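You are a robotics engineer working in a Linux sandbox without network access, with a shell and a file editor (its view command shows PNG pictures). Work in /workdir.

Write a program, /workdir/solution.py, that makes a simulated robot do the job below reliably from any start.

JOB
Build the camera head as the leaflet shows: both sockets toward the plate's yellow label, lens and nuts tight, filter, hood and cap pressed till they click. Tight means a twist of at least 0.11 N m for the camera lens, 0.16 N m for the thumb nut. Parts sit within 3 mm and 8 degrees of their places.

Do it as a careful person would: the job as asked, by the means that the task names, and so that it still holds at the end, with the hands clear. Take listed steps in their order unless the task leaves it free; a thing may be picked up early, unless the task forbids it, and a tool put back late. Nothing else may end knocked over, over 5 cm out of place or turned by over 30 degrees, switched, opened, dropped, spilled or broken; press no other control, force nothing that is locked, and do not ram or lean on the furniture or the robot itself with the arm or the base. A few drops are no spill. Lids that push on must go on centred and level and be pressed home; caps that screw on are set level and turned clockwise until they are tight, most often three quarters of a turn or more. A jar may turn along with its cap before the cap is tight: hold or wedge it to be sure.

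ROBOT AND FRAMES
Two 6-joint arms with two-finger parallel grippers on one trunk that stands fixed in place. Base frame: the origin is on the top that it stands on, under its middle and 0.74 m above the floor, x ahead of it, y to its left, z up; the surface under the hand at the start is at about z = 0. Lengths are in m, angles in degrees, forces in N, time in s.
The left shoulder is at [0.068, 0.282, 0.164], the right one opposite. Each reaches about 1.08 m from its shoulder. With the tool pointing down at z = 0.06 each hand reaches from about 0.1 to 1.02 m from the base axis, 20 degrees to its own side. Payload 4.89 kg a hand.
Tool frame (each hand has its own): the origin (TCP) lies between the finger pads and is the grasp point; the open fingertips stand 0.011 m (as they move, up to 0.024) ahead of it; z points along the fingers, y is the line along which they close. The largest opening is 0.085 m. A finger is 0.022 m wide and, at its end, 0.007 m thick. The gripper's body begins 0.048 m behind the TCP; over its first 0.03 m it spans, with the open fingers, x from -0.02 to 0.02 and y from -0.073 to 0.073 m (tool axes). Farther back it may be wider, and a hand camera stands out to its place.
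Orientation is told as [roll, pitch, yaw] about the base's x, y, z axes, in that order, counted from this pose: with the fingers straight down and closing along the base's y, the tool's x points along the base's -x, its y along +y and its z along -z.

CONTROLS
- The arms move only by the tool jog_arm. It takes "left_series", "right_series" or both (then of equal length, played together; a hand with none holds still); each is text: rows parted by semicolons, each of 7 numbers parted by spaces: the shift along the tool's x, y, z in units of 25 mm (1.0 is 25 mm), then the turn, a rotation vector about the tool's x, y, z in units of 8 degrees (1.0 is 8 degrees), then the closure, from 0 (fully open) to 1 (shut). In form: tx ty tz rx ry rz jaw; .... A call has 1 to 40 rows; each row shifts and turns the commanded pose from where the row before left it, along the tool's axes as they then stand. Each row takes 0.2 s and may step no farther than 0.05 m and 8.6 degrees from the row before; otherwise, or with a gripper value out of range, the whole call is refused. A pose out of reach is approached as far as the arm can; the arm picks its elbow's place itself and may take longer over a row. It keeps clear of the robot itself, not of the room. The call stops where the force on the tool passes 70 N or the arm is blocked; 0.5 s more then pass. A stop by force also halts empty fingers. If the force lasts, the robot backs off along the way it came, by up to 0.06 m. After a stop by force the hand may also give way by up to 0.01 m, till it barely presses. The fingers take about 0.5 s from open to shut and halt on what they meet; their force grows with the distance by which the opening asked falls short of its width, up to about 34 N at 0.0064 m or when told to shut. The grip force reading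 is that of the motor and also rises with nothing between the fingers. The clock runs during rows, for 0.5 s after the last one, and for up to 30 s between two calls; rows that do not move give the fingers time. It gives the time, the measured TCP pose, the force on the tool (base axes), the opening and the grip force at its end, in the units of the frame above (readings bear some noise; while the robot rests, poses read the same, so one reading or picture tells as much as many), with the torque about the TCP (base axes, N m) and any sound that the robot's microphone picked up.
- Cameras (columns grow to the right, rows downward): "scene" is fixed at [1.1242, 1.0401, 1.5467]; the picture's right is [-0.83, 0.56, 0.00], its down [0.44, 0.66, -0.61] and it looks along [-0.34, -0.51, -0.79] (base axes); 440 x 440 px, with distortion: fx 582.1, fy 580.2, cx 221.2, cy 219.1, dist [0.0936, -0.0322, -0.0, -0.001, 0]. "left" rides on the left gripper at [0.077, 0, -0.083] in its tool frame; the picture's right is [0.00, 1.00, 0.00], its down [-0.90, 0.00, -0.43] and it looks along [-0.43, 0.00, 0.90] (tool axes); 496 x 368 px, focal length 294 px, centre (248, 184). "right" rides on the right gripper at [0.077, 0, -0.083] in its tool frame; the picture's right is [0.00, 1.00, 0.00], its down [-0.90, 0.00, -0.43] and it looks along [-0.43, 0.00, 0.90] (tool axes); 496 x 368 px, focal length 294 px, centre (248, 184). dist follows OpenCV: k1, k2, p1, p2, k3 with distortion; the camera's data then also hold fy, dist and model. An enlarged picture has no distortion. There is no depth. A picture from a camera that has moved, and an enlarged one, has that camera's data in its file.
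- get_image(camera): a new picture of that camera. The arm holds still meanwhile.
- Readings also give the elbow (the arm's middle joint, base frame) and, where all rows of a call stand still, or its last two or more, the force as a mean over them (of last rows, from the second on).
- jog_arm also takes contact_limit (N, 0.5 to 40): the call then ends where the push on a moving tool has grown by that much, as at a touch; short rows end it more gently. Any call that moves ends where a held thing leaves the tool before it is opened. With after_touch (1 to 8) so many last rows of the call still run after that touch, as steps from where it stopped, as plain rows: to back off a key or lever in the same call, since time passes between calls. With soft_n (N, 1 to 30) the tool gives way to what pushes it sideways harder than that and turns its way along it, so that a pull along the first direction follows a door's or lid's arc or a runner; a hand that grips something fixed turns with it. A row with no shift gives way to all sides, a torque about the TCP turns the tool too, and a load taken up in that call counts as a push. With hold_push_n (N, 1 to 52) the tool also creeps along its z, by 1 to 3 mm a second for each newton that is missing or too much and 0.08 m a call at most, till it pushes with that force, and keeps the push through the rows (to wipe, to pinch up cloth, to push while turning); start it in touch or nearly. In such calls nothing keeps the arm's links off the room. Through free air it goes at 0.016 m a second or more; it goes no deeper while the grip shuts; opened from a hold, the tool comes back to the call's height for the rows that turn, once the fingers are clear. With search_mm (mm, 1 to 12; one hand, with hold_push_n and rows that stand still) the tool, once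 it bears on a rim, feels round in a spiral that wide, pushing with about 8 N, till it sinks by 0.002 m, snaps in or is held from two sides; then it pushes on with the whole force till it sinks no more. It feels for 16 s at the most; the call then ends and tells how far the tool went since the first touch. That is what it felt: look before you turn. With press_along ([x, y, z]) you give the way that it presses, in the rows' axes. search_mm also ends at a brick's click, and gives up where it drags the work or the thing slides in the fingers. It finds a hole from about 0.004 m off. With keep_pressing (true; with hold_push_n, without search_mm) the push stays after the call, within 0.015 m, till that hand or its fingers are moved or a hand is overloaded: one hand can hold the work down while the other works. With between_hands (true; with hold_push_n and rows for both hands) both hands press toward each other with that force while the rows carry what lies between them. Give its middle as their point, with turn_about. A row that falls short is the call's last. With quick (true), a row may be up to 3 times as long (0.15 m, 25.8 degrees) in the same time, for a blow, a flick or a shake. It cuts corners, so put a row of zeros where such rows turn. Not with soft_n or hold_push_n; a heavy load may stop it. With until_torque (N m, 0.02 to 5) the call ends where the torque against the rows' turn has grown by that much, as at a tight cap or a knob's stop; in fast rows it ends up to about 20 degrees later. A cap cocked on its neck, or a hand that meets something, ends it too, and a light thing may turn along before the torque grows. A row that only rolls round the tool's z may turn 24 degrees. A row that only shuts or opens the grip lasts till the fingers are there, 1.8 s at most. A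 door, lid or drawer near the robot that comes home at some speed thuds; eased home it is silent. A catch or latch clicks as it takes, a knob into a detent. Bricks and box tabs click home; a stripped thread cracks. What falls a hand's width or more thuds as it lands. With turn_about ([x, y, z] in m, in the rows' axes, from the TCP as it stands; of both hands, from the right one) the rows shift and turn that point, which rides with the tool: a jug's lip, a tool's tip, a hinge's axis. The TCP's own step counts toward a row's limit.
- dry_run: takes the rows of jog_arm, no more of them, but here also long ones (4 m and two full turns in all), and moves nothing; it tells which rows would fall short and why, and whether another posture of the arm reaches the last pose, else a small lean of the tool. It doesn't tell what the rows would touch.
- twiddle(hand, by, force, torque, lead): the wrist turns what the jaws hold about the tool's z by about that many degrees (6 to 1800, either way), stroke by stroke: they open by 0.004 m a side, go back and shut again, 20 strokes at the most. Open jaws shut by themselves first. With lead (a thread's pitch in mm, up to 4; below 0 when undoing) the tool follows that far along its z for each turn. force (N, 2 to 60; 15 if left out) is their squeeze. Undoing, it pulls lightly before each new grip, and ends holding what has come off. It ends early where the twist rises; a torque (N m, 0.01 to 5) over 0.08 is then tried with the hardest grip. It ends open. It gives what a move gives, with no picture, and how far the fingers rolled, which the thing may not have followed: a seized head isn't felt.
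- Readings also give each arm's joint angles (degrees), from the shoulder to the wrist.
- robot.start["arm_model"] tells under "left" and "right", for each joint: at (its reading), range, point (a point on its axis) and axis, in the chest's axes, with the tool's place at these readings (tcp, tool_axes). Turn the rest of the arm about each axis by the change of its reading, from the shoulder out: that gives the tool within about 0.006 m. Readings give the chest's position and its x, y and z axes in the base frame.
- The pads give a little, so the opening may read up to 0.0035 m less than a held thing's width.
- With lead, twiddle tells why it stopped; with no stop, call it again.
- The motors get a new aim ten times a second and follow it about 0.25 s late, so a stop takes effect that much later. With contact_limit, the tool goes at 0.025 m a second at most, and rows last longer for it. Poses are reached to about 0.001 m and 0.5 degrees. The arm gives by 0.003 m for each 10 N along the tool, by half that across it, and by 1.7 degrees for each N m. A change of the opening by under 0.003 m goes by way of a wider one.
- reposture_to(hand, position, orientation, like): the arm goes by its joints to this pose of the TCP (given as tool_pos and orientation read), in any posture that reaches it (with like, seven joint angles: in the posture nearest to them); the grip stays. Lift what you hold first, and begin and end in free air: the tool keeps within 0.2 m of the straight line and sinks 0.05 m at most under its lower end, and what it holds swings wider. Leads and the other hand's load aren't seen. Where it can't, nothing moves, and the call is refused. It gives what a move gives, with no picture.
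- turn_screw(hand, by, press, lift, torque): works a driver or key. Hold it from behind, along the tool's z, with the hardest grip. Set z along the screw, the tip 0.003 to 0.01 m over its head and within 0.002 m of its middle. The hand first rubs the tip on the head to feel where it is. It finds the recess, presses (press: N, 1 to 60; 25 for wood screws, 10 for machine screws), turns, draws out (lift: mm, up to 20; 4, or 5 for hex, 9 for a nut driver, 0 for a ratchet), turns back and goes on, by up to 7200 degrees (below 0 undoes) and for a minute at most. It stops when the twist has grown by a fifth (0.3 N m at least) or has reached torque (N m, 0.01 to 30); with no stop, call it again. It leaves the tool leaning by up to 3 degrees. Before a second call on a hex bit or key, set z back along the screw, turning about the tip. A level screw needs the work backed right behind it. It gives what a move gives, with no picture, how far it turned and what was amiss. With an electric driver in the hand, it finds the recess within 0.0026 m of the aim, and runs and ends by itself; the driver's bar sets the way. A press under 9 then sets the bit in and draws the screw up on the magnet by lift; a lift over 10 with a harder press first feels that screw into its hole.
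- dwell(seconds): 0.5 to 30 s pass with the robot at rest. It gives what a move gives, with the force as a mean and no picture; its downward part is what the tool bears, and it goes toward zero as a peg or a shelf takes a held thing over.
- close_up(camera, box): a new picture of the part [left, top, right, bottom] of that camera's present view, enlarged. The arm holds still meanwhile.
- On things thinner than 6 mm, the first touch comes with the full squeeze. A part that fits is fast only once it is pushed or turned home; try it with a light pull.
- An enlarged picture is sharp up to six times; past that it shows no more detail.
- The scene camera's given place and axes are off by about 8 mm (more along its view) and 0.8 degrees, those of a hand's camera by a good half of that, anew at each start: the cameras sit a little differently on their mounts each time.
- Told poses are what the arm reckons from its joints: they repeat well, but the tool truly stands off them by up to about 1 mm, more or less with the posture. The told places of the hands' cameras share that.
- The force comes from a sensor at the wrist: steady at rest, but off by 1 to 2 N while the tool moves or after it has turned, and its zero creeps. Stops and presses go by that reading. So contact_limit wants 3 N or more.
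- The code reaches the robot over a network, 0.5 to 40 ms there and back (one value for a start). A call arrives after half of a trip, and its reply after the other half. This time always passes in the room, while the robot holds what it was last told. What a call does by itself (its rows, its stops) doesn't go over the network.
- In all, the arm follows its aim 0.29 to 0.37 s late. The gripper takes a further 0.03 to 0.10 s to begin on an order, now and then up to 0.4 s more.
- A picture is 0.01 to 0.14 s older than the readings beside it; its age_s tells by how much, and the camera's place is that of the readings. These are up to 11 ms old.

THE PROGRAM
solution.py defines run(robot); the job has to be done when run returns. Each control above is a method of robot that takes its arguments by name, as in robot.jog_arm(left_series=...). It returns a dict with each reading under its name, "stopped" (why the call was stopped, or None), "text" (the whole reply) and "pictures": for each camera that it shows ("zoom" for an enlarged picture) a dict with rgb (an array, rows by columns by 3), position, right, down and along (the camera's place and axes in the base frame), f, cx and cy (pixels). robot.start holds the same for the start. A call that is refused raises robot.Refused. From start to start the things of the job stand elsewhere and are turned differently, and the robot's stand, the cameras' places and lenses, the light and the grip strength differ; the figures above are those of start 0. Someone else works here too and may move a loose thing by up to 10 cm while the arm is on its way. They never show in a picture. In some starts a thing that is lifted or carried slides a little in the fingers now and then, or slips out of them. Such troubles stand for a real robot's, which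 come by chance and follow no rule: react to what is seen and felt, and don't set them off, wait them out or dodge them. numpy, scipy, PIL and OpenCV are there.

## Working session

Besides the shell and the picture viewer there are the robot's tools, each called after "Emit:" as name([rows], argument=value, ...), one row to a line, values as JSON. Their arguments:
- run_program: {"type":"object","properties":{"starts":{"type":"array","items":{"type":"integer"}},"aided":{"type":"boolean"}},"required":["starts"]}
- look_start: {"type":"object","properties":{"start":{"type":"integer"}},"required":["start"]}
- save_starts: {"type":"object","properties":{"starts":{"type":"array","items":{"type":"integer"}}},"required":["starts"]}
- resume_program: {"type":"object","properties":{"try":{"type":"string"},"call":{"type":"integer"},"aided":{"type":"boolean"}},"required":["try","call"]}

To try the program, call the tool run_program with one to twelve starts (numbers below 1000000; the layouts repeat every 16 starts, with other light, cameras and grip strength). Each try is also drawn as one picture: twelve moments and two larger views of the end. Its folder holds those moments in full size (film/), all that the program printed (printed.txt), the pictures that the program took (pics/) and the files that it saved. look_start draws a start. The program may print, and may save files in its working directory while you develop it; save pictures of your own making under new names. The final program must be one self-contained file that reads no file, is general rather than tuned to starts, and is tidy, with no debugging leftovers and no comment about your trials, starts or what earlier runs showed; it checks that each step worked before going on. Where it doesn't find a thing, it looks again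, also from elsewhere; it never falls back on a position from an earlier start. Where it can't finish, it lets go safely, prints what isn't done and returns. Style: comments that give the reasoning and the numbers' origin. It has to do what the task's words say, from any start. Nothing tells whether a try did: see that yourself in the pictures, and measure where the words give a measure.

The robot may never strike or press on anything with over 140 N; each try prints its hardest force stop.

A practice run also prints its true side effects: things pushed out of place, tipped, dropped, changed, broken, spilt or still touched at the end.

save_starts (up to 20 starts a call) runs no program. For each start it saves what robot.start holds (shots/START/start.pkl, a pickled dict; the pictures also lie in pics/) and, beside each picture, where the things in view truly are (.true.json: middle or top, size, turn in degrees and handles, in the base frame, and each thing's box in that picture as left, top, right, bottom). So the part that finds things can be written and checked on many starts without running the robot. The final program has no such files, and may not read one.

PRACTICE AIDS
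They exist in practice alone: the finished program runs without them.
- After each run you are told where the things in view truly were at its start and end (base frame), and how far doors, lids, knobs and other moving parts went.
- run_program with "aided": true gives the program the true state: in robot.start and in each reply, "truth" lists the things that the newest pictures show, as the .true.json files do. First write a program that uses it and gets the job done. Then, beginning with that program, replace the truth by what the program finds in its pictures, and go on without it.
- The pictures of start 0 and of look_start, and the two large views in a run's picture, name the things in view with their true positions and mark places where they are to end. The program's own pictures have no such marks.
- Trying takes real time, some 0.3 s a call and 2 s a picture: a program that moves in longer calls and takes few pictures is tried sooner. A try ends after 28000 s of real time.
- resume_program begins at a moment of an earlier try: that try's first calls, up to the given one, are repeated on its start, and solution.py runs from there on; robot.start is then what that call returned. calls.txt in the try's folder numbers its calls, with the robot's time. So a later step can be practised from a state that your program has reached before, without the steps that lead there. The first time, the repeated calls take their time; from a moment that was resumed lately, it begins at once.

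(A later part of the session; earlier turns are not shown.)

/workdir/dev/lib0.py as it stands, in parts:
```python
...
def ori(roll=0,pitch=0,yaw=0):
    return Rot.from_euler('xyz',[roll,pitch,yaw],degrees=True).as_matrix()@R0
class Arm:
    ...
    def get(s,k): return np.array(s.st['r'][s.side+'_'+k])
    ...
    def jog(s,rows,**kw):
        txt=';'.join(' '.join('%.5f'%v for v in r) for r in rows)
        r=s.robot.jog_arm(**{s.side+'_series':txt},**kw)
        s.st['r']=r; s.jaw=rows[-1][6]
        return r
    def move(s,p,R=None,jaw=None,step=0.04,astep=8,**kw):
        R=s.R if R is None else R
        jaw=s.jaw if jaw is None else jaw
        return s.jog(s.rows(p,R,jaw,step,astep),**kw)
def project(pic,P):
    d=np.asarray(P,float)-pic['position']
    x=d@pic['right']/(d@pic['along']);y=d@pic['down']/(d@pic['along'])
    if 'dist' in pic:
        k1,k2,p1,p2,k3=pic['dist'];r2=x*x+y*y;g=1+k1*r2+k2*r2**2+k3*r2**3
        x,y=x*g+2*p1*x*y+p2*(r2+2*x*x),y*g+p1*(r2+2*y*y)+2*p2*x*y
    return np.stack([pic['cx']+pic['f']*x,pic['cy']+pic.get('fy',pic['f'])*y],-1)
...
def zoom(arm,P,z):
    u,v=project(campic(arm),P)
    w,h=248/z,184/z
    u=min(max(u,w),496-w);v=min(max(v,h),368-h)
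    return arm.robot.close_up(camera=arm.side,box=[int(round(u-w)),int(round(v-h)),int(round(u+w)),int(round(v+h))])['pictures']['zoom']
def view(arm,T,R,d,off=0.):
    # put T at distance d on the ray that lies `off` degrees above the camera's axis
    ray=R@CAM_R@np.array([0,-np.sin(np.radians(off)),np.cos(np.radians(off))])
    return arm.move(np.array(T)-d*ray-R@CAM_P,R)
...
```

View /workdir/dev/m.png

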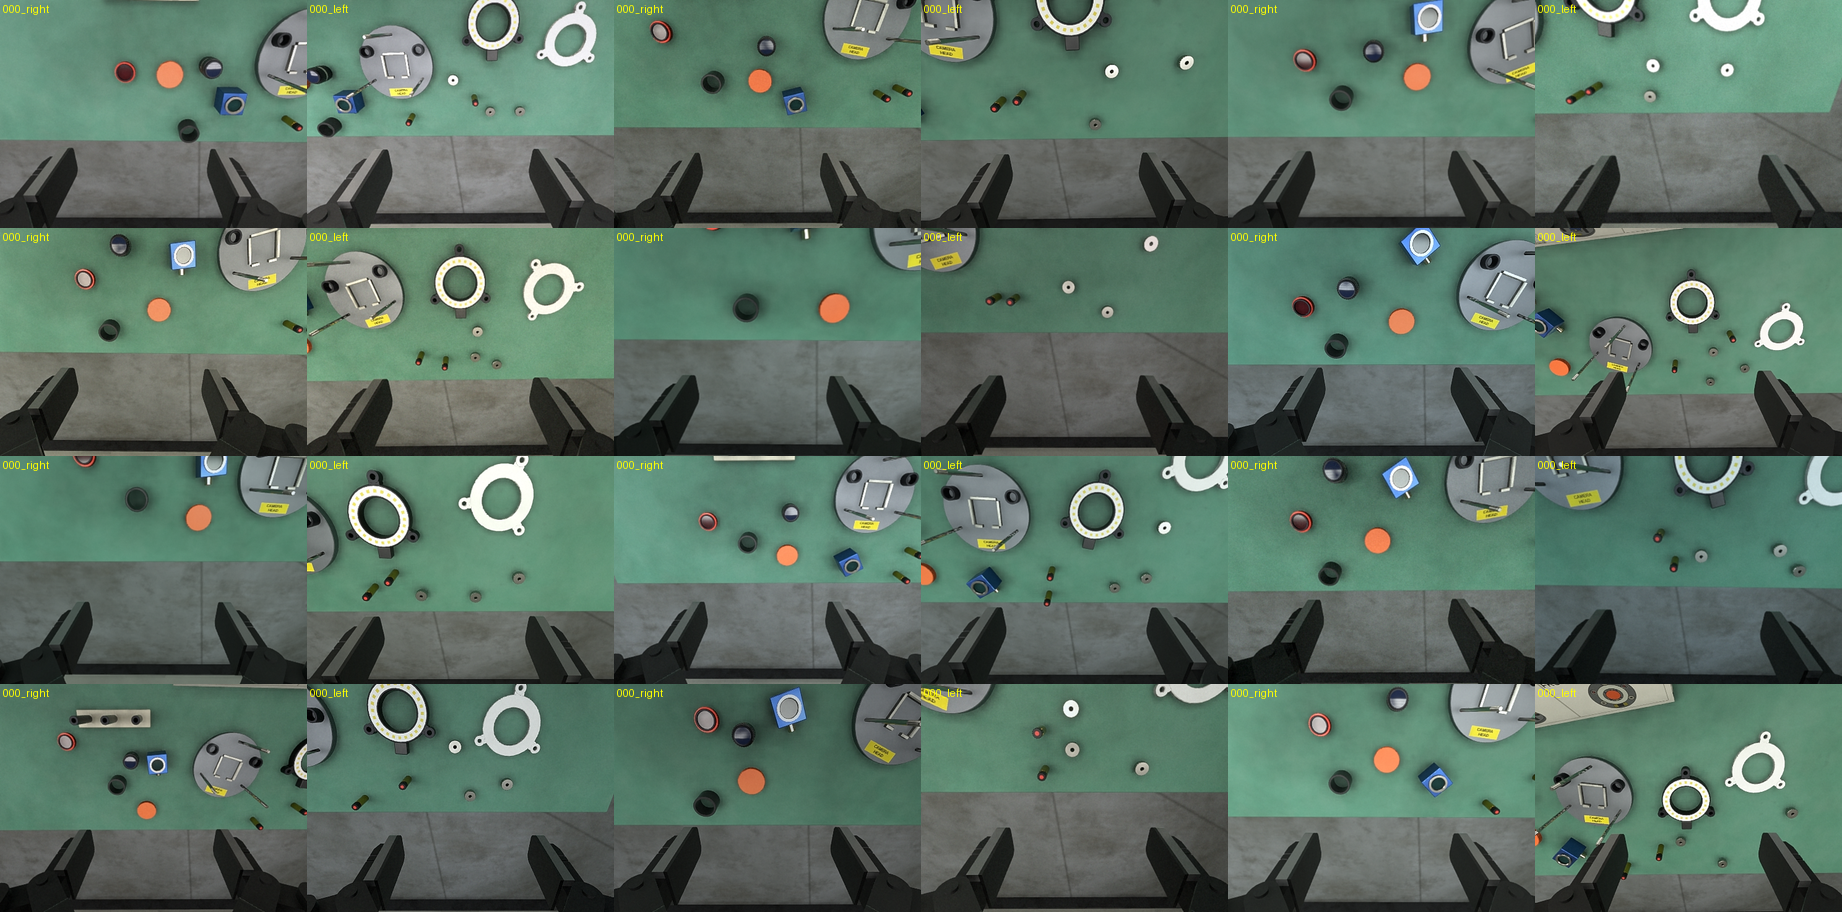

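```bash
cd /workdir; cat > dev/vis0.py <<'E'
import numpy as np, cv2, json, glob
from PIL import Image
from scipy.spatial.transform import Rotation as Rot
from scipy.optimize import least_squares
from scipy.ndimage import map_coordinates, gaussian_filter1d
def load(f):
    d=json.load(open(f[:-4]+'.json')); d={k:(np.array(v) if isinstance(v,list) else v) for k,v in d.items()}
    d['rgb']=np.array(Image.open(f).convert('RGB')); d['name']=f; return d
def pose(pic,c):
    R=np.stack([pic['right'],pic['down'],pic['along']],1)
    u,_,vt=np.linalg.svd(R);R=u@vt
    return pic['position']+R@c[:3], R@Rot.from_rotvec(c[3:6]).as_matrix()
def proj(pic,c,X):
    p,R=pose(pic,c); d=(X-p)@R
    return np.stack([pic['cx']-.5+pic['f']*d[...,0]/d[...,2],pic['cy']-.5+pic['f']*d[...,1]/d[...,2]],-1)
def ortho(pic,c,ctr,yaw,z,half,res):
    g=np.arange(-half,half+res/2,res)
    U,V=np.meshgrid(g,g,indexing='ij')
    cs,sn=np.cos(yaw),np.sin(yaw)
    X=np.stack([ctr[0]+cs*U-sn*V,ctr[1]+sn*U+cs*V,np.full_like(U,z)],-1)
    uv=proj(pic,c,X).astype(np.float32)
    return cv2.remap(pic['rgb'],uv[...,0],uv[...,1],cv2.INTER_CUBIC)
def circle(c,r,z,n=48,a0=0,a1=360):
    a=np.radians(a0+(a1-a0)*(np.arange(n)+.5)/n)
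    return np.stack([c[0]+r*np.cos(a),c[1]+r*np.sin(a),z+0*a,-np.sin(a),np.cos(a),0*a],1)
def seg(a,b,n,m=0.12):
    a=np.array(a,float);b=np.array(b,float);t=np.linspace(m,1-m,n)[:,None]
    return np.hstack([a+(b-a)*t,np.tile((b-a)/np.linalg.norm(b-a),(n,1))])
def rect(u0,u1,v0,v1,z,nu,nv):
    return np.vstack([seg([u0,v0,z],[u1,v0,z],nu),seg([u1,v0,z],[u1,v1,z],nv),seg([u1,v1,z],[u0,v1,z],nu),seg([u0,v1,z],[u0,v0,z],nv)])
def place(M,x,y,yaw,z=0):
    R=Rot.from_rotvec([0,0,yaw]).as_matrix()
    return np.hstack([M[:,:3]@R.T+[x,y,z],M[:,3:6]@R.T])
def edges(pic,c,M,w,thr=6,near=True):
    img=pic['rgb'].astype(np.float32)
    uv=proj(pic,c,M[:,:3]); t=proj(pic,c,M[:,:3]+1e-4*M[:,3:6])-uv
    t/=np.linalg.norm(t,axis=1)[:,None]+1e-12; n=np.stack([t[:,1],-t[:,0]],1)
    s=np.arange(-w-2,w+2.01,0.5)
    pr=0
    for k in (-1,0,1):
        P=(uv[:,None]+s[None,:,None]*n[:,None]+k*t[:,None]).astype(np.float32)
        pr=pr+cv2.remap(img,P[...,0],P[...,1],cv2.INTER_LINEAR,borderMode=cv2.BORDER_REPLICATE)/3
    g=np.linalg.norm(gaussian_filter1d(pr,1.2,axis=1,order=1)*2,axis=2)
    gw=g*np.exp(-.5*(s/(w*0.8))**2) if near else g
    pk=np.zeros_like(g,bool);pk[:,1:-1]=(g[:,1:-1]>=g[:,2:])&(g[:,1:-1]>g[:,:-2]);pk[:,:4]=0;pk[:,-4:]=0
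    i=np.clip(np.argmax(gw*pk,1),1,len(s)-2);j=np.arange(len(i))
    a,b,cc=g[j,i-1],g[j,i],g[j,i+1]
    off=s[i]+0.5*np.clip(0.5*(a-cc)/(a-2*b+cc-1e-9),-1,1)
    H,W=img.shape[:2]
    ok=pk[j,i]&(b>thr)&(uv[:,0]>3)&(uv[:,0]<W-4)&(uv[:,1]>3)&(uv[:,1]<H-4)
    return uv+off[:,None]*n,n,ok
def bundle(pics,model,par,free,widths,camkey=lambda p:'c',verbose=True):
    """par: dict name->value ; model(par,pic)->points ; cams are par[camkey+'0'..'5']"""
    par=dict(par)
    cam=lambda q,p:np.array([q[camkey(p)+str(i)] for i in range(6)])*[1e-3,1e-3,1e-3,.01745,.01745,.01745]
    for w in widths:
        obs=[edges(p,cam(par,p),model(par,p),w) for p in pics]
        def res(x):
            q=dict(par);q.update(zip(free,x))
            return np.concatenate([(((proj(p,cam(q,p),model(q,p)[:,:3])-o[0])*o[1]).sum(1))[o[2]] for p,o in zip(pics,obs)])
        r=least_squares(res,[par[k] for k in free],loss='cauchy',f_scale=max(0.3,w/6),diff_step=None,max_nfev=12)
        par.update(zip(free,r.x))
        if verbose: print(w,len(r.fun),'med',np.median(abs(r.fun)).round(3),'inl',(abs(r.fun)<1).mean().round(2))
    return par,cam
def draw(pic,c,M,sc=2):
    im=cv2.resize(pic['rgb'],None,fx=sc,fy=sc,interpolation=cv2.INTER_CUBIC)
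    for u,v in (proj(pic,c,M[:,:3])+.5)*sc-.5:
        if 0<=u<im.shape[1]-1 and 0<=v<im.shape[0]-1: cv2.circle(im,(int(round(u*8)),int(round(v*8))),8,(255,0,255),-1,cv2.LINE_AA,3)
    return im
def sheet(ims,cols,out='/workdir/dev/m.png'):
    h=max(i.shape[0] for i in ims);w=max(i.shape[1] for i in ims)
    W=np.zeros((h*((len(ims)+cols-1)//cols),w*cols,3),np.uint8)
    for k,i in enumerate(ims): W[k//cols*h:k//cols*h+i.shape[0],k%cols*w:k%cols*w+i.shape[1]]=i
    Image.fromarray(W).save(out)
E
cat > dev/geo1.py <<'E'
import sys;sys.path.insert(0,'dev')
from vis0 import *
fs=sorted(glob.glob('runs/005_start14/pics/*zoom.png'))
pics=[load(f) for f in fs[:18]]
def mod(q,p=None):
    a=q['a'];b=q['a']+q['t'];h=q['h'];L=q['L'];g=q['g']
    M=[rect(-b,-a,-L,L,h,2,14),rect(-L,L,a,b,h,14,2),rect(-L,L,-b,-a,h,14,2),rect(a,b,g,L,h,2,5),rect(a,b,-L,-g,h,2,5),
       rect(q['l0'],q['l1'],-q['lw'],q['lw'],q['z0'],6,14),circle([0,0],q['R'],q['z0'],60)]
    if q.get('more'):
        for s in(1,-1): M+=[circle([q['cu'],s*q['cv']],q['cr'],q['ch'],24)]
        for k in range(3):
            an=np.radians(60+120*k);M+=[circle([q['sr']*np.cos(an),q['sr']*np.sin(an)],q['st'],q['sh'],12)]
    M=np.vstack(M);M[:,:3]*=1e-3
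    return place(M,q['x']*1e-3,q['y']*1e-3,np.radians(q['yaw']))
q=dict(x=512,y=97,yaw=-9,a=23,t=4,h=17,L=23,g=11,l0=56,l1=72,lw=25,z0=10,R=80,**{f'c{i}':0. for i in range(6)})
# first: label corners by colour for a coarse camera
from scipy.optimize import least_squares
obs=[]
for p in pics:
    im=p['rgb'].astype(int);m=((im[...,0]>150)&(im[...,1]>150)&(im[...,2]<0.6*im[...,1])).astype(np.uint8)
    cs,_=cv2.findContours(m,cv2.RETR_EXTERNAL,cv2.CHAIN_APPROX_NONE)
    if not cs or p['f']>600: continue
    c=max(cs,key=cv2.contourArea);M=cv2.moments(cv2.convexHull(c));obs.append((p,np.array([M['m10'],M['m01']])/M['m00']))
obs=obs[:6]
r=least_squares(lambda x:np.concatenate([proj(p,x[:6],x[6:9])-o for p,o in obs]+[x[:3]*100,x[3:6]*50,[(x[8]-0.01)*1000]]),[0]*6+[.57,.09,.01])
print(r.x.round(4),r.fun.round(1))
c=r.x[:6]
sheet([ortho(pics[k],c,[.512,.097],np.radians(-9),z,0.09,0.0002) for k,z in((0,0.01),(4,0.017))],2)
E
python3 dev/geo1.py
```

```text
[-0.0015  0.0058  0.0063  0.0124  0.0034 -0.002   0.5739  0.0881  0.01  ] [ 0.2 -0.7 -0.7  0.   1.   0.5  0.5  0.4 -0.9 -0.1  0.1 -0.1 -0.1  0.6
  0.6  0.6  0.2 -0.1  0. ]
```

View /workdir/dev/m.png

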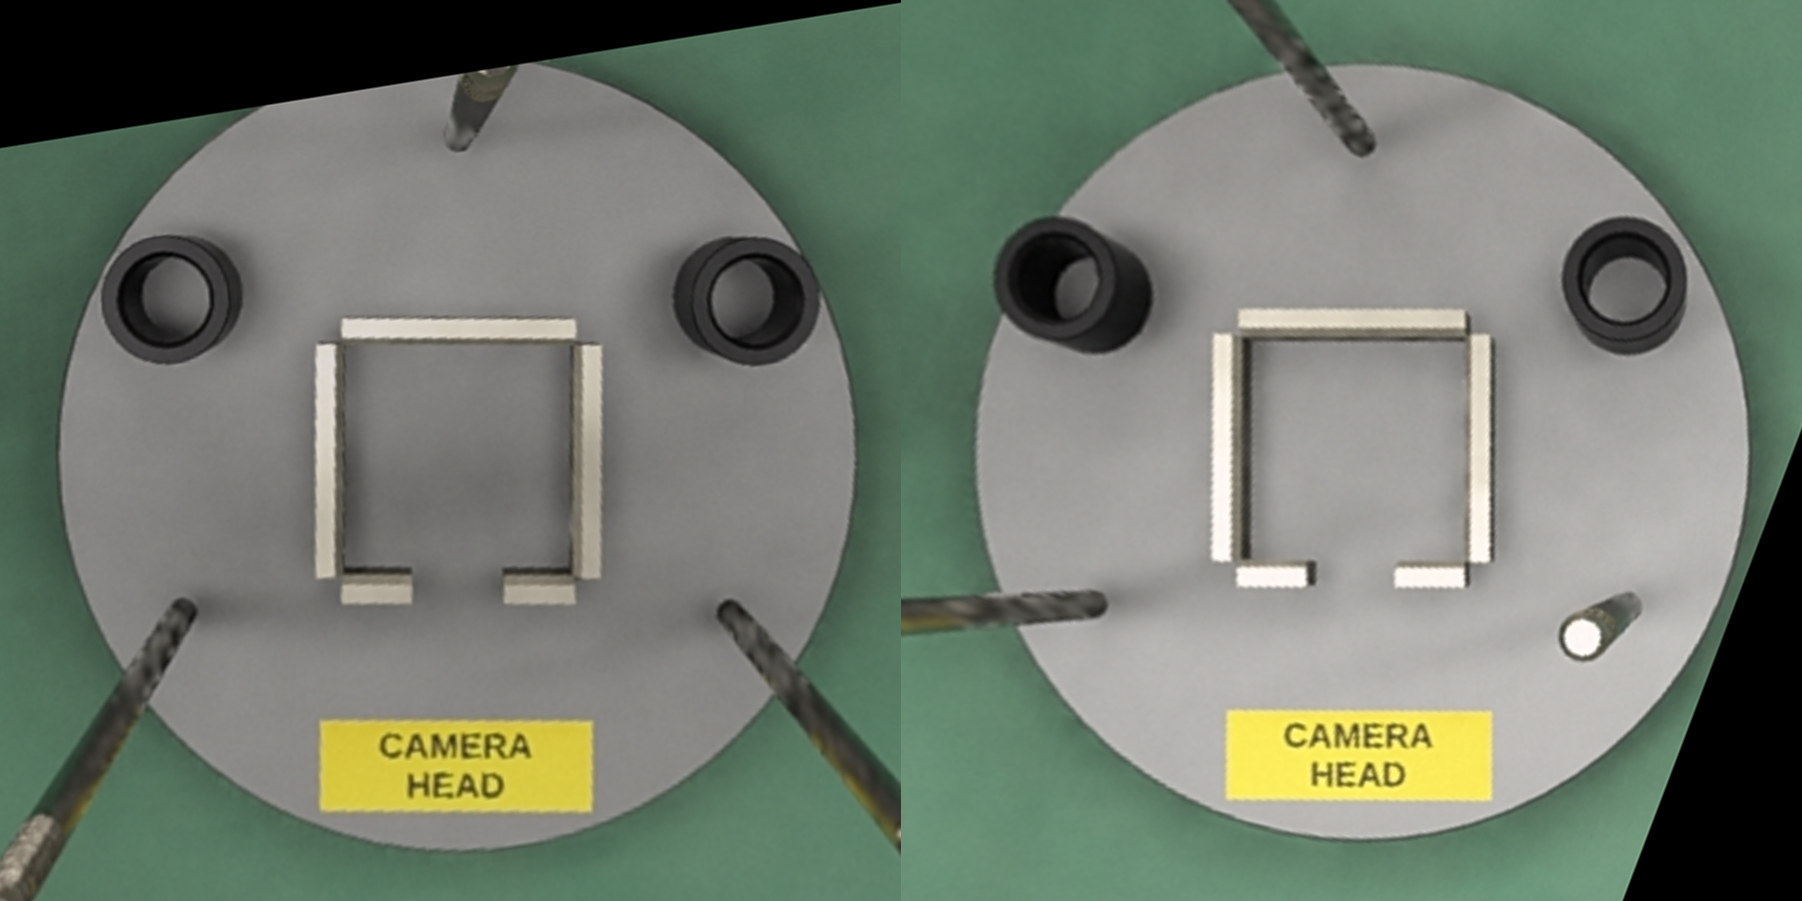

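```bash
cd /workdir; cat > dev/geo1.py <<'E'
import sys;sys.path.insert(0,'dev')
from vis0 import *
fs=sorted(glob.glob('runs/005_start14/pics/*zoom.png'))
pics=[load(f) for f in fs[:18]]
def mod(q,p=None):
    a=q['a'];b=q['a']+q['t'];h=q['h'];L=q['L'];g=q['g']
    M=[rect(q['l0'],q['l1'],-q['lw'],q['lw'],q['zl'],6,14),circle([0,0],q['R'],q['z0'],60)]
    if q['more']>0:
        M+=[rect(-b,-a,-L,L,h,2,14),rect(-L,L,a,b,h,14,2),rect(-L,L,-b,-a,h,14,2),rect(a,b,g,L,h,2,5),rect(a,b,-L,-g,h,2,5)]
    if q['more']>1:
        for s in(1,-1): M+=[circle([q['cu'],s*q['cv']],q['cr'],q['ch'],24)]
        for k in range(3):
            an=np.radians(60+120*k);M+=[circle([q['sr']*np.cos(an),q['sr']*np.sin(an)],q['st'],q['sh'],16)]
    M=np.vstack(M);M[:,:3]*=1e-3
    return place(M,q['x']*1e-3,q['y']*1e-3,np.radians(q['yaw']))
q=dict(more=0,x=512,y=98,yaw=-9,a=23.2,t=4,h=17,L=23,g=9,l0=54,l1=72,lw=27,z0=10,zl=10,R=80,c0=-1.5,c1=5.8,c2=6.3,c3=.71,c4=.2,c5=-.1,cu=-32.5,cv=56.3,cr=12,ch=28,sr=62,st=2.2,sh=131)
C=[f'c{i}' for i in range(6)]
q,cam=bundle(pics,mod,q,C+['x','y','yaw'],[10,6])
q,cam=bundle(pics,mod,q,C+['x','y','yaw','l0','l1','lw','R','z0','zl'],[4,3])
print({k:round(v,2) for k,v in q.items()})
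q['more']=1
q,cam=bundle(pics,mod,q,C+['x','y','yaw','l0','l1','lw','R','z0','zl','a','t','h','L','g'],[6,4,3,2])
q['more']=2
q,cam=bundle(pics,mod,q,['cu','cv','cr','ch','sr','st','sh'],[6,4,3,2])
print({k:round(float(v),2) for k,v in q.items()})
c=cam(q,None)
for p in pics:
    M=mod(q);o=edges(p,c,M,3);e=(proj(p,c,M[:,:3])-o[0]);r=(e*o[1]).sum(1)[o[2]]
    s=least_squares(lambda x:r+o[1][o[2]]@x,[0,0],loss='cauchy',f_scale=.3)
    print(p['name'][-12:],p['f'],s.x.round(2),(s.x/p['f']*260).round(2),np.median(abs(s.fun)).round(2))
sheet([draw(pics[k],c,mod(q),2) for k in (2,5,14,17)],2)
json.dump(q,open('dev/plate14.json','w'))
E
python3 dev/geo1.py
```

```text
10 1161 med 0.723 inl 0.63
6 1150 med 0.616 inl 0.7
4 1142 med 0.188 inl 0.93
3 1138 med 0.181 inl 0.93
{'more': 0, 'x': np.float64(512.07), 'y': np.float64(98.16), 'yaw': np.float64(-9.11), 'a': 23.2, 't': 4, 'h': 17, 'L': 23, 'g': 9, 'l0': np.float64(53.39), 'l1': np.float64(71.6), 'lw': np.float64(27.22), 'z0': np.float64(12.62), 'zl': np.float64(13.38), 'R': np.float64(79.64), 'c0': np.float64(-1.45), 'c1': np.float64(5.17), 'c2': np.float64(2.51), 'c3': np.float64(0.44), 'c4': np.float64(0.2), 'c5': np.float64(-0.15), 'cu': -32.5, 'cv': 56.3, 'cr': 12, 'ch': 28, 'sr': 62, 'st': 2.2, 'sh': 131}
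6 3189 med 0.546 inl 0.68
4 3214 med 0.326 inl 0.79
3 3122 med 0.286 inl 0.83
2 3013 med 0.241 inl 0.87
6 4262 med 0.412 inl 0.69
4 4225 med 0.361 inl 0.75
3 4118 med 0.333 inl 0.79
2 3980 med 0.289 inl 0.85
{'more': 2.0, 'x': 512.0, 'y': 98.23, 'yaw': -9.38, 'a': 24.19, 't': 3.7, 'h': 18.06, 'L': 22.83, 'g': 9.05, 'l0': 53.08, 'l1': 71.37, 'lw': 27.5, 'z0': 11.76, 'zl': 12.87, 'R': 79.75, 'c0': -1.05, 'c1': 3.25, 'c2': 2.83, 'c3': 0.23, 'c4': 0.07, 'c5': 0.04, 'cu': -31.63, 'cv': 54.91, 'cr': 11.88, 'ch': 30.48, 'sr': 63.37, 'st': 2.03, 'sh': 129.92}
004_zoom.png 498.7 [ 0.13 -0.53] [ 0.07 -0.27] 0.31
005_zoom.png 1174.3 [ 0.18 -0.62] [ 0.04 -0.14] 0.09
009_zoom.png 498.7 [-0.13 -0.  ] [-0.07 -0.  ] 0.19
010_zoom.png 1174.3 [-0.14  0.14] [-0.03  0.03] 0.08
013_zoom.png 498.7 [0.3  0.01] [0.16 0.  ] 0.35
014_zoom.png 1174.3 [0.52 0.7 ] [0.12 0.15] 0.19
018_zoom.png 498.7 [ 0.01 -0.02] [ 0.01 -0.01] 0.15
019_zoom.png 1174.3 [ 0.05 -0.01] [ 0.01 -0.  ] 0.08
022_zoom.png 498.7 [-0.57 -0.44] [-0.3  -0.23] 0.32
023_zoom.png 1174.3 [-1.13 -0.51] [-0.25 -0.11] 0.07
027_zoom.png 497.9 [-0.15 -0.06] [-0.08 -0.03] 0.34
028_zoom.png 1174.3 [-0.14  0.03] [-0.03  0.01] 0.18
031_zoom.png 498.7 [-0.02 -0.03] [-0.01 -0.01] 0.36
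032_zoom.png 1174.3 [0.18 0.2 ] [0.04 0.04] 0.22
033_zoom.png 469.7 [-0.02 -0.03] [-0.01 -0.02] 0.36
037_zoom.png 497.9 [-0.14 -0.04] [-0.07 -0.02] 0.52
038_zoom.png 1174.3 [-0.12 -0.03] [-0.03 -0.01] 0.3
039_zoom.png 469.7 [-0.14 -0.04] [-0.08 -0.02] 0.63
```

View /workdir/dev/m.png

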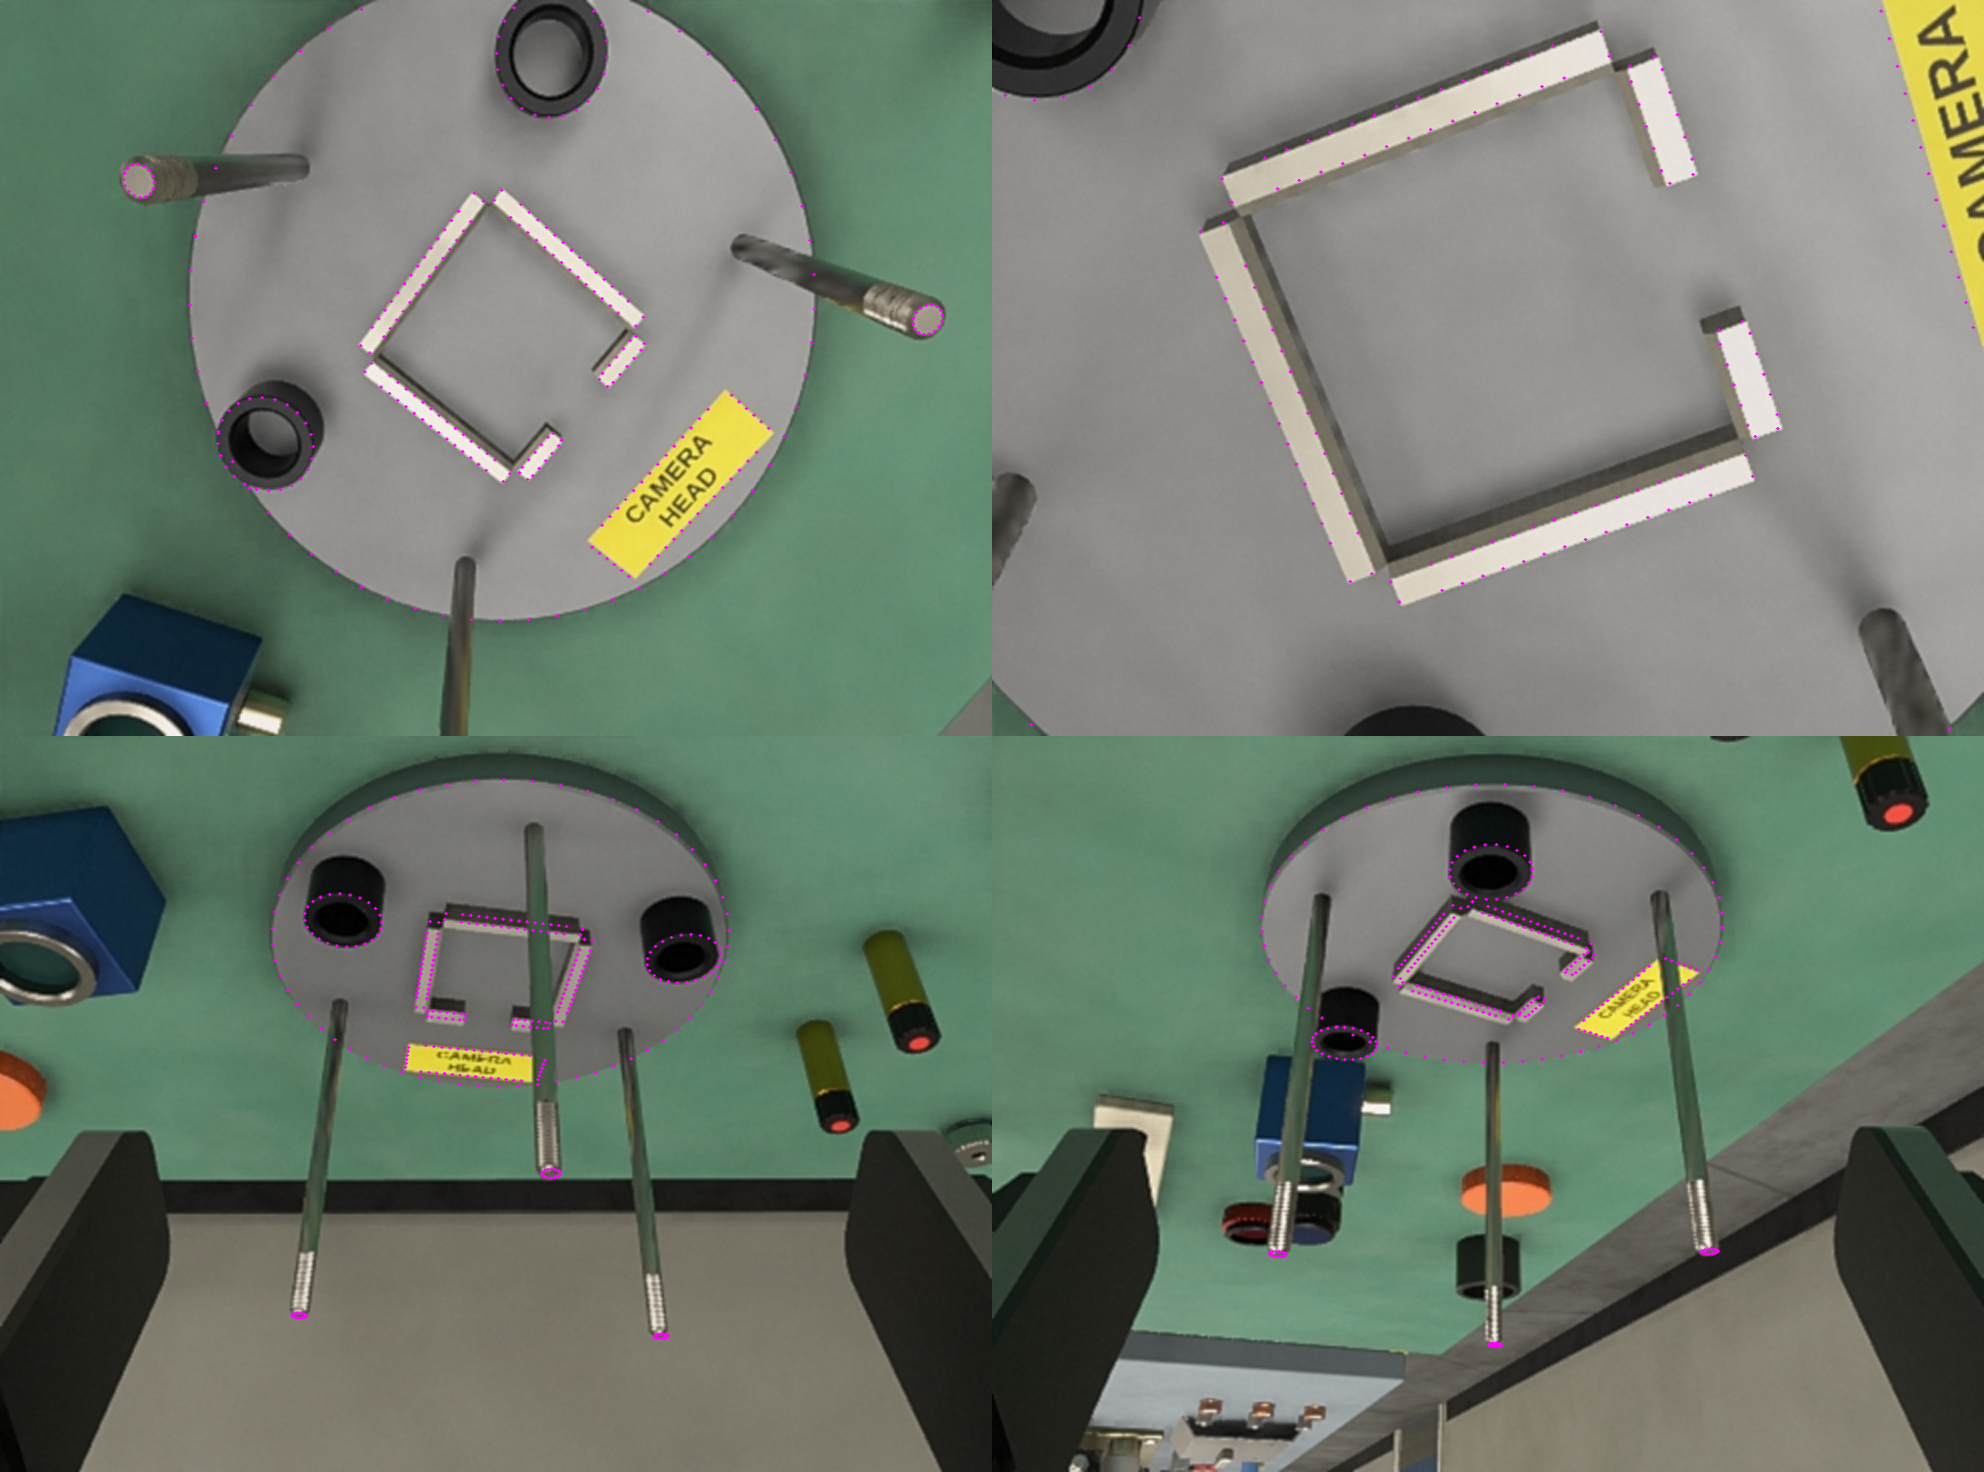

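```bash
cd /workdir; cat >> dev/vis0.py <<'E'
LUM=np.array([1,1,1])/3.;YEL=np.array([.5,.5,-1]);GRN=np.array([-1,1.3,-.3]);ANY=np.zeros(3);RED=np.array([1,-.5,-.5]);BLU=np.array([-1,0,1.])
def tag(M,w): return np.hstack([M,np.tile(w,(len(M),1))])
def place(M,x,y,yaw,z=0):
    R=Rot.from_rotvec([0,0,yaw]).as_matrix()
    return np.hstack([M[:,:3]@R.T+[x,y,z],M[:,3:6]@R.T,M[:,6:]])
def edges(pic,c,M,w,thr=4,near=True):
    # weights: inside (left of the tangent, seen from above) minus outside is positive
    img=pic['rgb'].astype(np.float32)
    uv=proj(pic,c,M[:,:3]); t=proj(pic,c,M[:,:3]+1e-4*M[:,3:6])-uv
    t/=np.linalg.norm(t,axis=1)[:,None]+1e-12; n=np.stack([t[:,1],-t[:,0]],1)
    s=np.arange(-w-2,w+2.01,0.5)
    pr=0
    for k in (-1,0,1):
        P=(uv[:,None]+s[None,:,None]*n[:,None]+k*t[:,None]).astype(np.float32)
        pr=pr+cv2.remap(img,P[...,0],P[...,1],cv2.INTER_LINEAR,borderMode=cv2.BORDER_REPLICATE)/3
    G=gaussian_filter1d(pr,1.2,axis=1,order=1)*2
    W=M[:,6:9]
    g=np.where(np.abs(W).sum(1)[:,None]>0,(G*W[:,None]).sum(2),np.linalg.norm(G,axis=2))
    gw=g*np.exp(-.5*(s/(w*0.8))**2) if near else g
    pk=np.zeros_like(g,bool);pk[:,1:-1]=(g[:,1:-1]>=g[:,2:])&(g[:,1:-1]>g[:,:-2]);pk[:,:4]=0;pk[:,-4:]=0
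    i=np.clip(np.argmax(gw*pk,1),1,len(s)-2);j=np.arange(len(i))
    a,b,cc=g[j,i-1],g[j,i],g[j,i+1]
    off=s[i]+0.5*np.clip(0.5*(a-cc)/(a-2*b+cc-1e-9),-1,1)
    H,W=img.shape[:2]
    ok=pk[j,i]&(b>thr)&(uv[:,0]>3)&(uv[:,0]<W-4)&(uv[:,1]>3)&(uv[:,1]<H-4)
    return uv+off[:,None]*n,n,ok
E
python3 - <<'E'
s=open('dev/geo1.py').read()
s=s.replace("M=[rect(q['l0'],q['l1'],-q['lw'],q['lw'],q['zl'],6,14),circle([0,0],q['R'],q['z0'],60)]","M=[tag(rect(q['l0'],q['l1'],-q['lw'],q['lw'],q['zl'],6,14),YEL),tag(circle([0,0],q['R'],q['z0'],60),-GRN)]")
s=s.replace("M+=[rect(-b,-a,-L,L,h,2,14),rect(-L,L,a,b,h,14,2),rect(-L,L,-b,-a,h,14,2),rect(a,b,g,L,h,2,5),rect(a,b,-L,-g,h,2,5)]","M+=[tag(m,LUM) for m in [rect(-b,-a,-L,L,h,2,14),rect(-L,L,a,b,h,14,2),rect(-L,L,-b,-a,h,14,2),rect(a,b,g,L,h,2,5),rect(a,b,-L,-g,h,2,5)]]")
s=s.replace("[circle([q['cu'],s*q['cv']],q['cr'],q['ch'],24)]","[tag(circle([q['cu'],s*q['cv']],q['cr'],q['ch'],24),ANY)]").replace("[circle([q['sr']*np.cos(an),q['sr']*np.sin(an)],q['st'],q['sh'],16)]","[tag(circle([q['sr']*np.cos(an),q['sr']*np.sin(an)],q['st'],q['sh'],16),LUM)]")
s=s.replace("a=23.2,t=4,h=17","a=24.2,t=3.7,h=20").replace("cu=-32.5,cv=56.3,cr=12,ch=28,sr=62","cu=-31.6,cv=54.9,cr=11.9,ch=30.5,sr=63")
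open('dev/geo1.py','w').write(s)
E
python3 dev/geo1.py
```

```text
10 1119 med 0.518 inl 0.75
6 1114 med 0.499 inl 0.77
4 1098 med 0.157 inl 0.99
3 1098 med 0.149 inl 0.99
{'more': 0, 'x': np.float64(512.07), 'y': np.float64(98.14), 'yaw': np.float64(-9.15), 'a': 24.2, 't': 3.7, 'h': 20, 'L': 23, 'g': 9, 'l0': np.float64(53.24), 'l1': np.float64(71.31), 'lw': np.float64(27.09), 'z0': np.float64(12.9), 'zl': np.float64(13.96), 'R': np.float64(79.96), 'c0': np.float64(-1.75), 'c1': np.float64(4.17), 'c2': np.float64(2.72), 'c3': np.float64(0.23), 'c4': np.float64(0.25), 'c5': np.float64(-0.09), 'cu': -31.6, 'cv': 54.9, 'cr': 11.9, 'ch': 30.5, 'sr': 63, 'st': 2.2, 'sh': 131}
6 3223 med 0.188 inl 0.92
4 3268 med 0.17 inl 0.95
3 3247 med 0.158 inl 0.97
2 3234 med 0.15 inl 0.98
6 4237 med 0.199 inl 0.86
4 4221 med 0.193 inl 0.88
3 4158 med 0.182 inl 0.91
2 4087 med 0.171 inl 0.94
{'more': 2.0, 'x': 512.1, 'y': 98.16, 'yaw': -9.21, 'a': 23.82, 't': 3.66, 'h': 21.96, 'L': 22.5, 'g': 8.9, 'l0': 53.09, 'l1': 71.15, 'lw': 27.04, 'z0': 12.94, 'zl': 14.13, 'R': 79.87, 'c0': -1.96, 'c1': 3.52, 'c2': 3.02, 'c3': 0.12, 'c4': 0.28, 'c5': -0.04, 'cu': -31.51, 'cv': 54.54, 'cr': 11.93, 'ch': 31.55, 'sr': 62.95, 'st': 1.92, 'sh': 131.08}
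004_zoom.png 498.7 [ 0.09 -0.09] [ 0.04 -0.05] 0.1
005_zoom.png 1174.3 [ 0.21 -0.4 ] [ 0.05 -0.09] 0.09
009_zoom.png 498.7 [-0.3   0.28] [-0.16  0.14] 0.1
010_zoom.png 1174.3 [-0.68  0.38] [-0.15  0.08] 0.1
013_zoom.png 498.7 [0.04 0.06] [0.02 0.03] 0.13
014_zoom.png 1174.3 [ 0.09 -0.03] [ 0.02 -0.01] 0.06
018_zoom.png 498.7 [0.19 0.43] [0.1  0.22] 0.09
019_zoom.png 1174.3 [0.32 0.81] [0.07 0.18] 0.1
022_zoom.png 498.7 [-0.29 -0.19] [-0.15 -0.1 ] 0.1
023_zoom.png 1174.3 [-0.69 -0.66] [-0.15 -0.15] 0.1
027_zoom.png 497.9 [ 0.05 -0.04] [ 0.02 -0.02] 0.09
028_zoom.png 1174.3 [0.13 0.13] [0.03 0.03] 0.16
031_zoom.png 498.7 [-0.09 -0.09] [-0.05 -0.05] 0.18
032_zoom.png 1174.3 [-0.27 -0.03] [-0.06 -0.01] 0.11
033_zoom.png 469.7 [-0.1 -0.1] [-0.05 -0.06] 0.17
037_zoom.png 497.9 [ 0.02 -0.05] [ 0.01 -0.02] 0.18
038_zoom.png 1174.3 [0.06 0.12] [0.01 0.03] 0.16
039_zoom.png 469.7 [ 0.   -0.04] [ 0.   -0.02] 0.17
```

```bash
cd /workdir; cat > dev/geo2.py <<'E'
import sys;sys.path.insert(0,'dev')
from vis0 import *
fs=sorted(glob.glob('runs/005_start14/pics/*zoom.png'))
pics=[load(f) for f in fs[18:]]
q0=json.load(open('dev/plate14.json'));C={f'c{i}':q0[f'c{i}'] for i in range(6)}
def fin(M,q):
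    M=np.vstack(M);M[:,:3]*=1e-3
    return place(M,q['x']*1e-3,q['y']*1e-3,np.radians(q.get('yaw',0)))
def lugs(q,r,z,w,n=20): return [tag(circle([q['sr']*np.cos(a),q['sr']*np.sin(a)],r,z,n),w) for a in np.radians([60,180,300])]
out=[]
def go(ps,mod,q,stages):
    q=dict(q,**C)
    for free,ws in stages: q,cam=bundle(ps,mod,q,free.split(),ws,verbose=False)
    print({k:round(float(v),2) for k,v in q.items() if k not in C})
    out.extend(draw(p,cam(q,None),mod(q),2)[::1,::1] for p in ps)
def ring(q,p=None):
    M=[tag(circle([0,0],q['ro'],q['h'],60),LUM),tag(circle([0,0],q['ri'],q['h'],48),-LUM)]+lugs(q,q['hr'],q['hl'],-LUM)+lugs(q,q['lr'],q['hl2'],ANY)
    M+=[tag(seg([q['s1'],-q['sw'],q['sh']],[q['s1'],q['sw'],q['sh']],8),ANY),tag(seg([q['s1'],q['sw'],q['sh']],[56,q['sw'],q['sh']],8),ANY),tag(seg([56,-q['sw'],q['sh']],[q['s1'],-q['sw'],q['sh']],8),ANY)]
    return fin(M,q)
go(pics[0:2],ring,dict(x=413,y=319,yaw=1,ro=51,ri=36,h=18,sr=63,hr=4.5,hl=18,lr=9,hl2=17,s1=73,sw=10,sh=15),[('x y ro ri h',[10,5]),('x y ro ri h yaw sr hr hl lr hl2 s1 sw sh',[5,3,2])])
def dif(q,p=None):
    M=[tag(circle([0,0],q['ro'],q['h'],60),LUM),tag(circle([0,0],q['ri'],q['h2'],48),-LUM)]+lugs(q,q['hr'],q['hl'],-LUM)+lugs(q,q['lr'],q['hl2'],LUM)
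    return fin(M,q)
go(pics[2:4],dif,dict(x=410,y=509,yaw=18,ro=53,ri=33,h=8,h2=8,sr=63,hr=4,hl=8,lr=9,hl2=8),[('x y ro ri h h2 yaw',[10,5]),('x y ro ri h h2 yaw sr hr hl lr hl2',[5,3,2])])
sheet([cv2.resize(o,None,fx=.8,fy=.8,interpolation=cv2.INTER_AREA) for o in out],2);out.clear()
def nut(q,p=None): return fin([tag(circle([0,0],q['ro'],q['h'],48),-GRN),tag(circle([0,0],q['ri'],q['h2'],24),-LUM)],q)
go(pics[4:6],nut,dict(x=539,y=401,ro=11,ri=3.7,h=14,h2=14),[('x y',[20,10]),('x y ro ri h h2',[10,5,3])])
def las(q,p=None): return fin([tag(circle([0,0],q['ro'],q['h'],32),RED)],q)
go(pics[6:8],las,dict(x=570,y=228,ro=3,h=46),[('x y',[20,10]),('x y ro h',[10,5,3])])
E
python3 dev/geo2.py
```

```text
{'x': 411.84, 'y': 319.12, 'yaw': 1.4, 'ro': 49.91, 'ri': 35.7, 'h': 18.34, 'sr': 62.84, 'hr': 4.6, 'hl': 18.4, 'lr': 9.52, 'hl2': 17.93, 's1': 73.31, 'sw': 11.75, 'sh': 17.43}
{'x': 411.79, 'y': 508.34, 'yaw': 23.68, 'ro': 53.92, 'ri': 32.13, 'h': 9.96, 'h2': 9.13, 'sr': 63.59, 'hr': 3.93, 'hl': 7.62, 'lr': 8.79, 'hl2': 8.26}
{'x': 538.96, 'y': 401.51, 'ro': 11.59, 'ri': 3.74, 'h': 14.42, 'h2': 13.84}
{'x': 569.48, 'y': 227.89, 'ro': 3.07, 'h': 46.46}
```

View /workdir/dev/m.png

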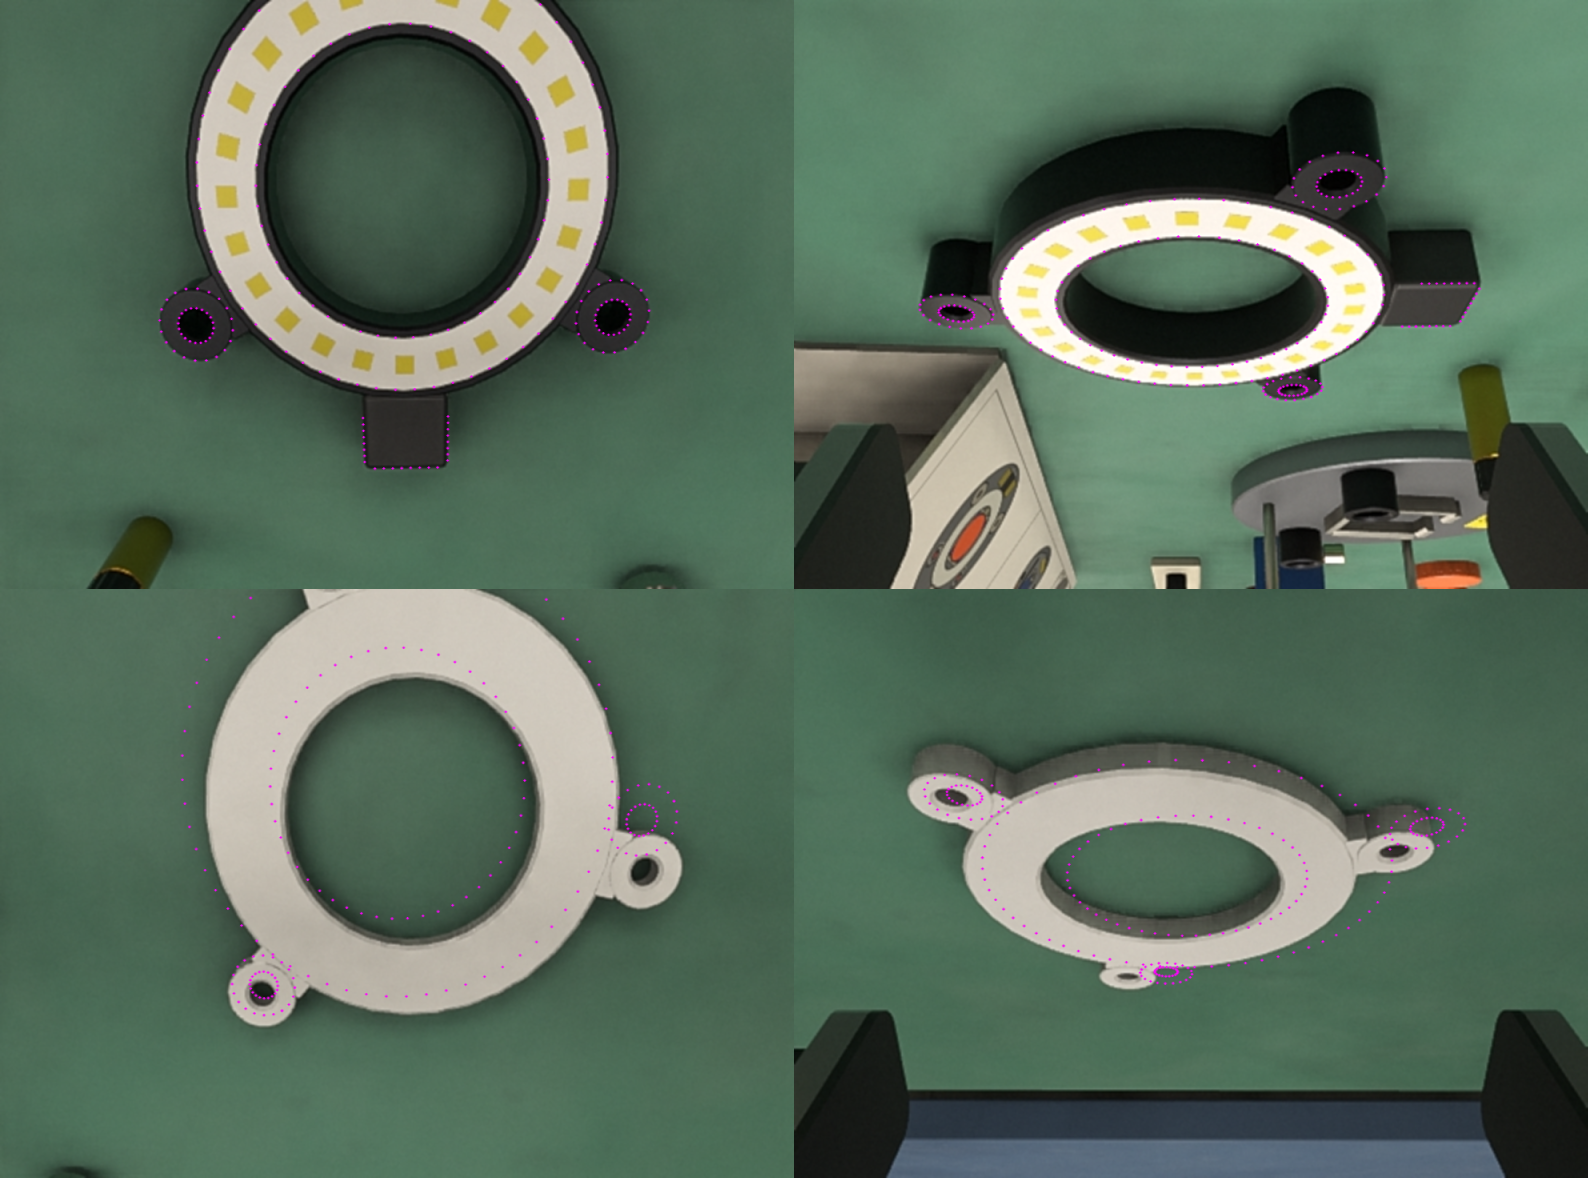

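```bash
cd /workdir; cat dev/lib0.py > solution.py; cat >> solution.py <<'E'
def run(robot):
    st={'r':robot.start}
    L=Arm(robot,'left',st);Rr=Arm(robot,'right',st)
    T=np.array([0.55,-0.05,0.25])
    Rr.move(T,ori())
    L.move([0.55,0.35,0.35],ori(0,0,-90))
    view(L,T+[0,0,0.06],ori(0,-64.5,-90),0.45,0)
    for yaw,jaw in [(0,0),(90,0),(90,0.5),(90,0.85),(-90,0.85)]:
        Rr.move(T,ori(0,0,yaw),jaw);r=robot.dwell(seconds=0.7)
        print(yaw,jaw,Rr.p,Rr.get('orientation'),Rr.get('opening'))
        zoom(L,T+[0,0,0.06],2.6)
    L.move([0.5,0.4,0.35],ori())
    Rr.move([0.55,-0.4,0.2],ori())
    for jaw in (0,0.25,0.5,0.75,1):
        Rr.move([0.55,-0.4,0.032],ori(),jaw); robot.dwell(seconds=0.7)
        f0=Rr.get('ft_force')
        r=Rr.move([0.55,-0.4,0.002],ori(),jaw,step=0.002,contact_limit=4)
        print(jaw,Rr.get('opening'),Rr.p,Rr.get('ft_force')-f0,r['stopped'],r['t'])
        r=robot.dwell(seconds=0.5)
        print('   ',Rr.p,Rr.get('ft_force')-f0)
        r=Rr.jog([[0,0,0,0,0,0,jaw]]*3)
        print('   zero rows',Rr.p,Rr.get('ft_force')-f0)
        r=Rr.jog([[0,0,-0.4,0,0,0,jaw]])
        print('   up 10',Rr.p,Rr.get('ft_force')-f0)
    print(r['text'])
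    for k in range(6):
        r=Rr.jog([[0,0,0,0,0,0,jaw]]); print(Rr.p,Rr.get('orientation'))
    for k in range(4):
        r=Rr.jog([[0.012,0,0,0,0,0,jaw]]); print(Rr.p,Rr.get('orientation'))
    for k in range(3):
        r=robot.dwell(seconds=0.5); print(r['right_tool_pos'],r['right_orientation'],r['right_ft_force'])
E
```

```text
(no output)
```

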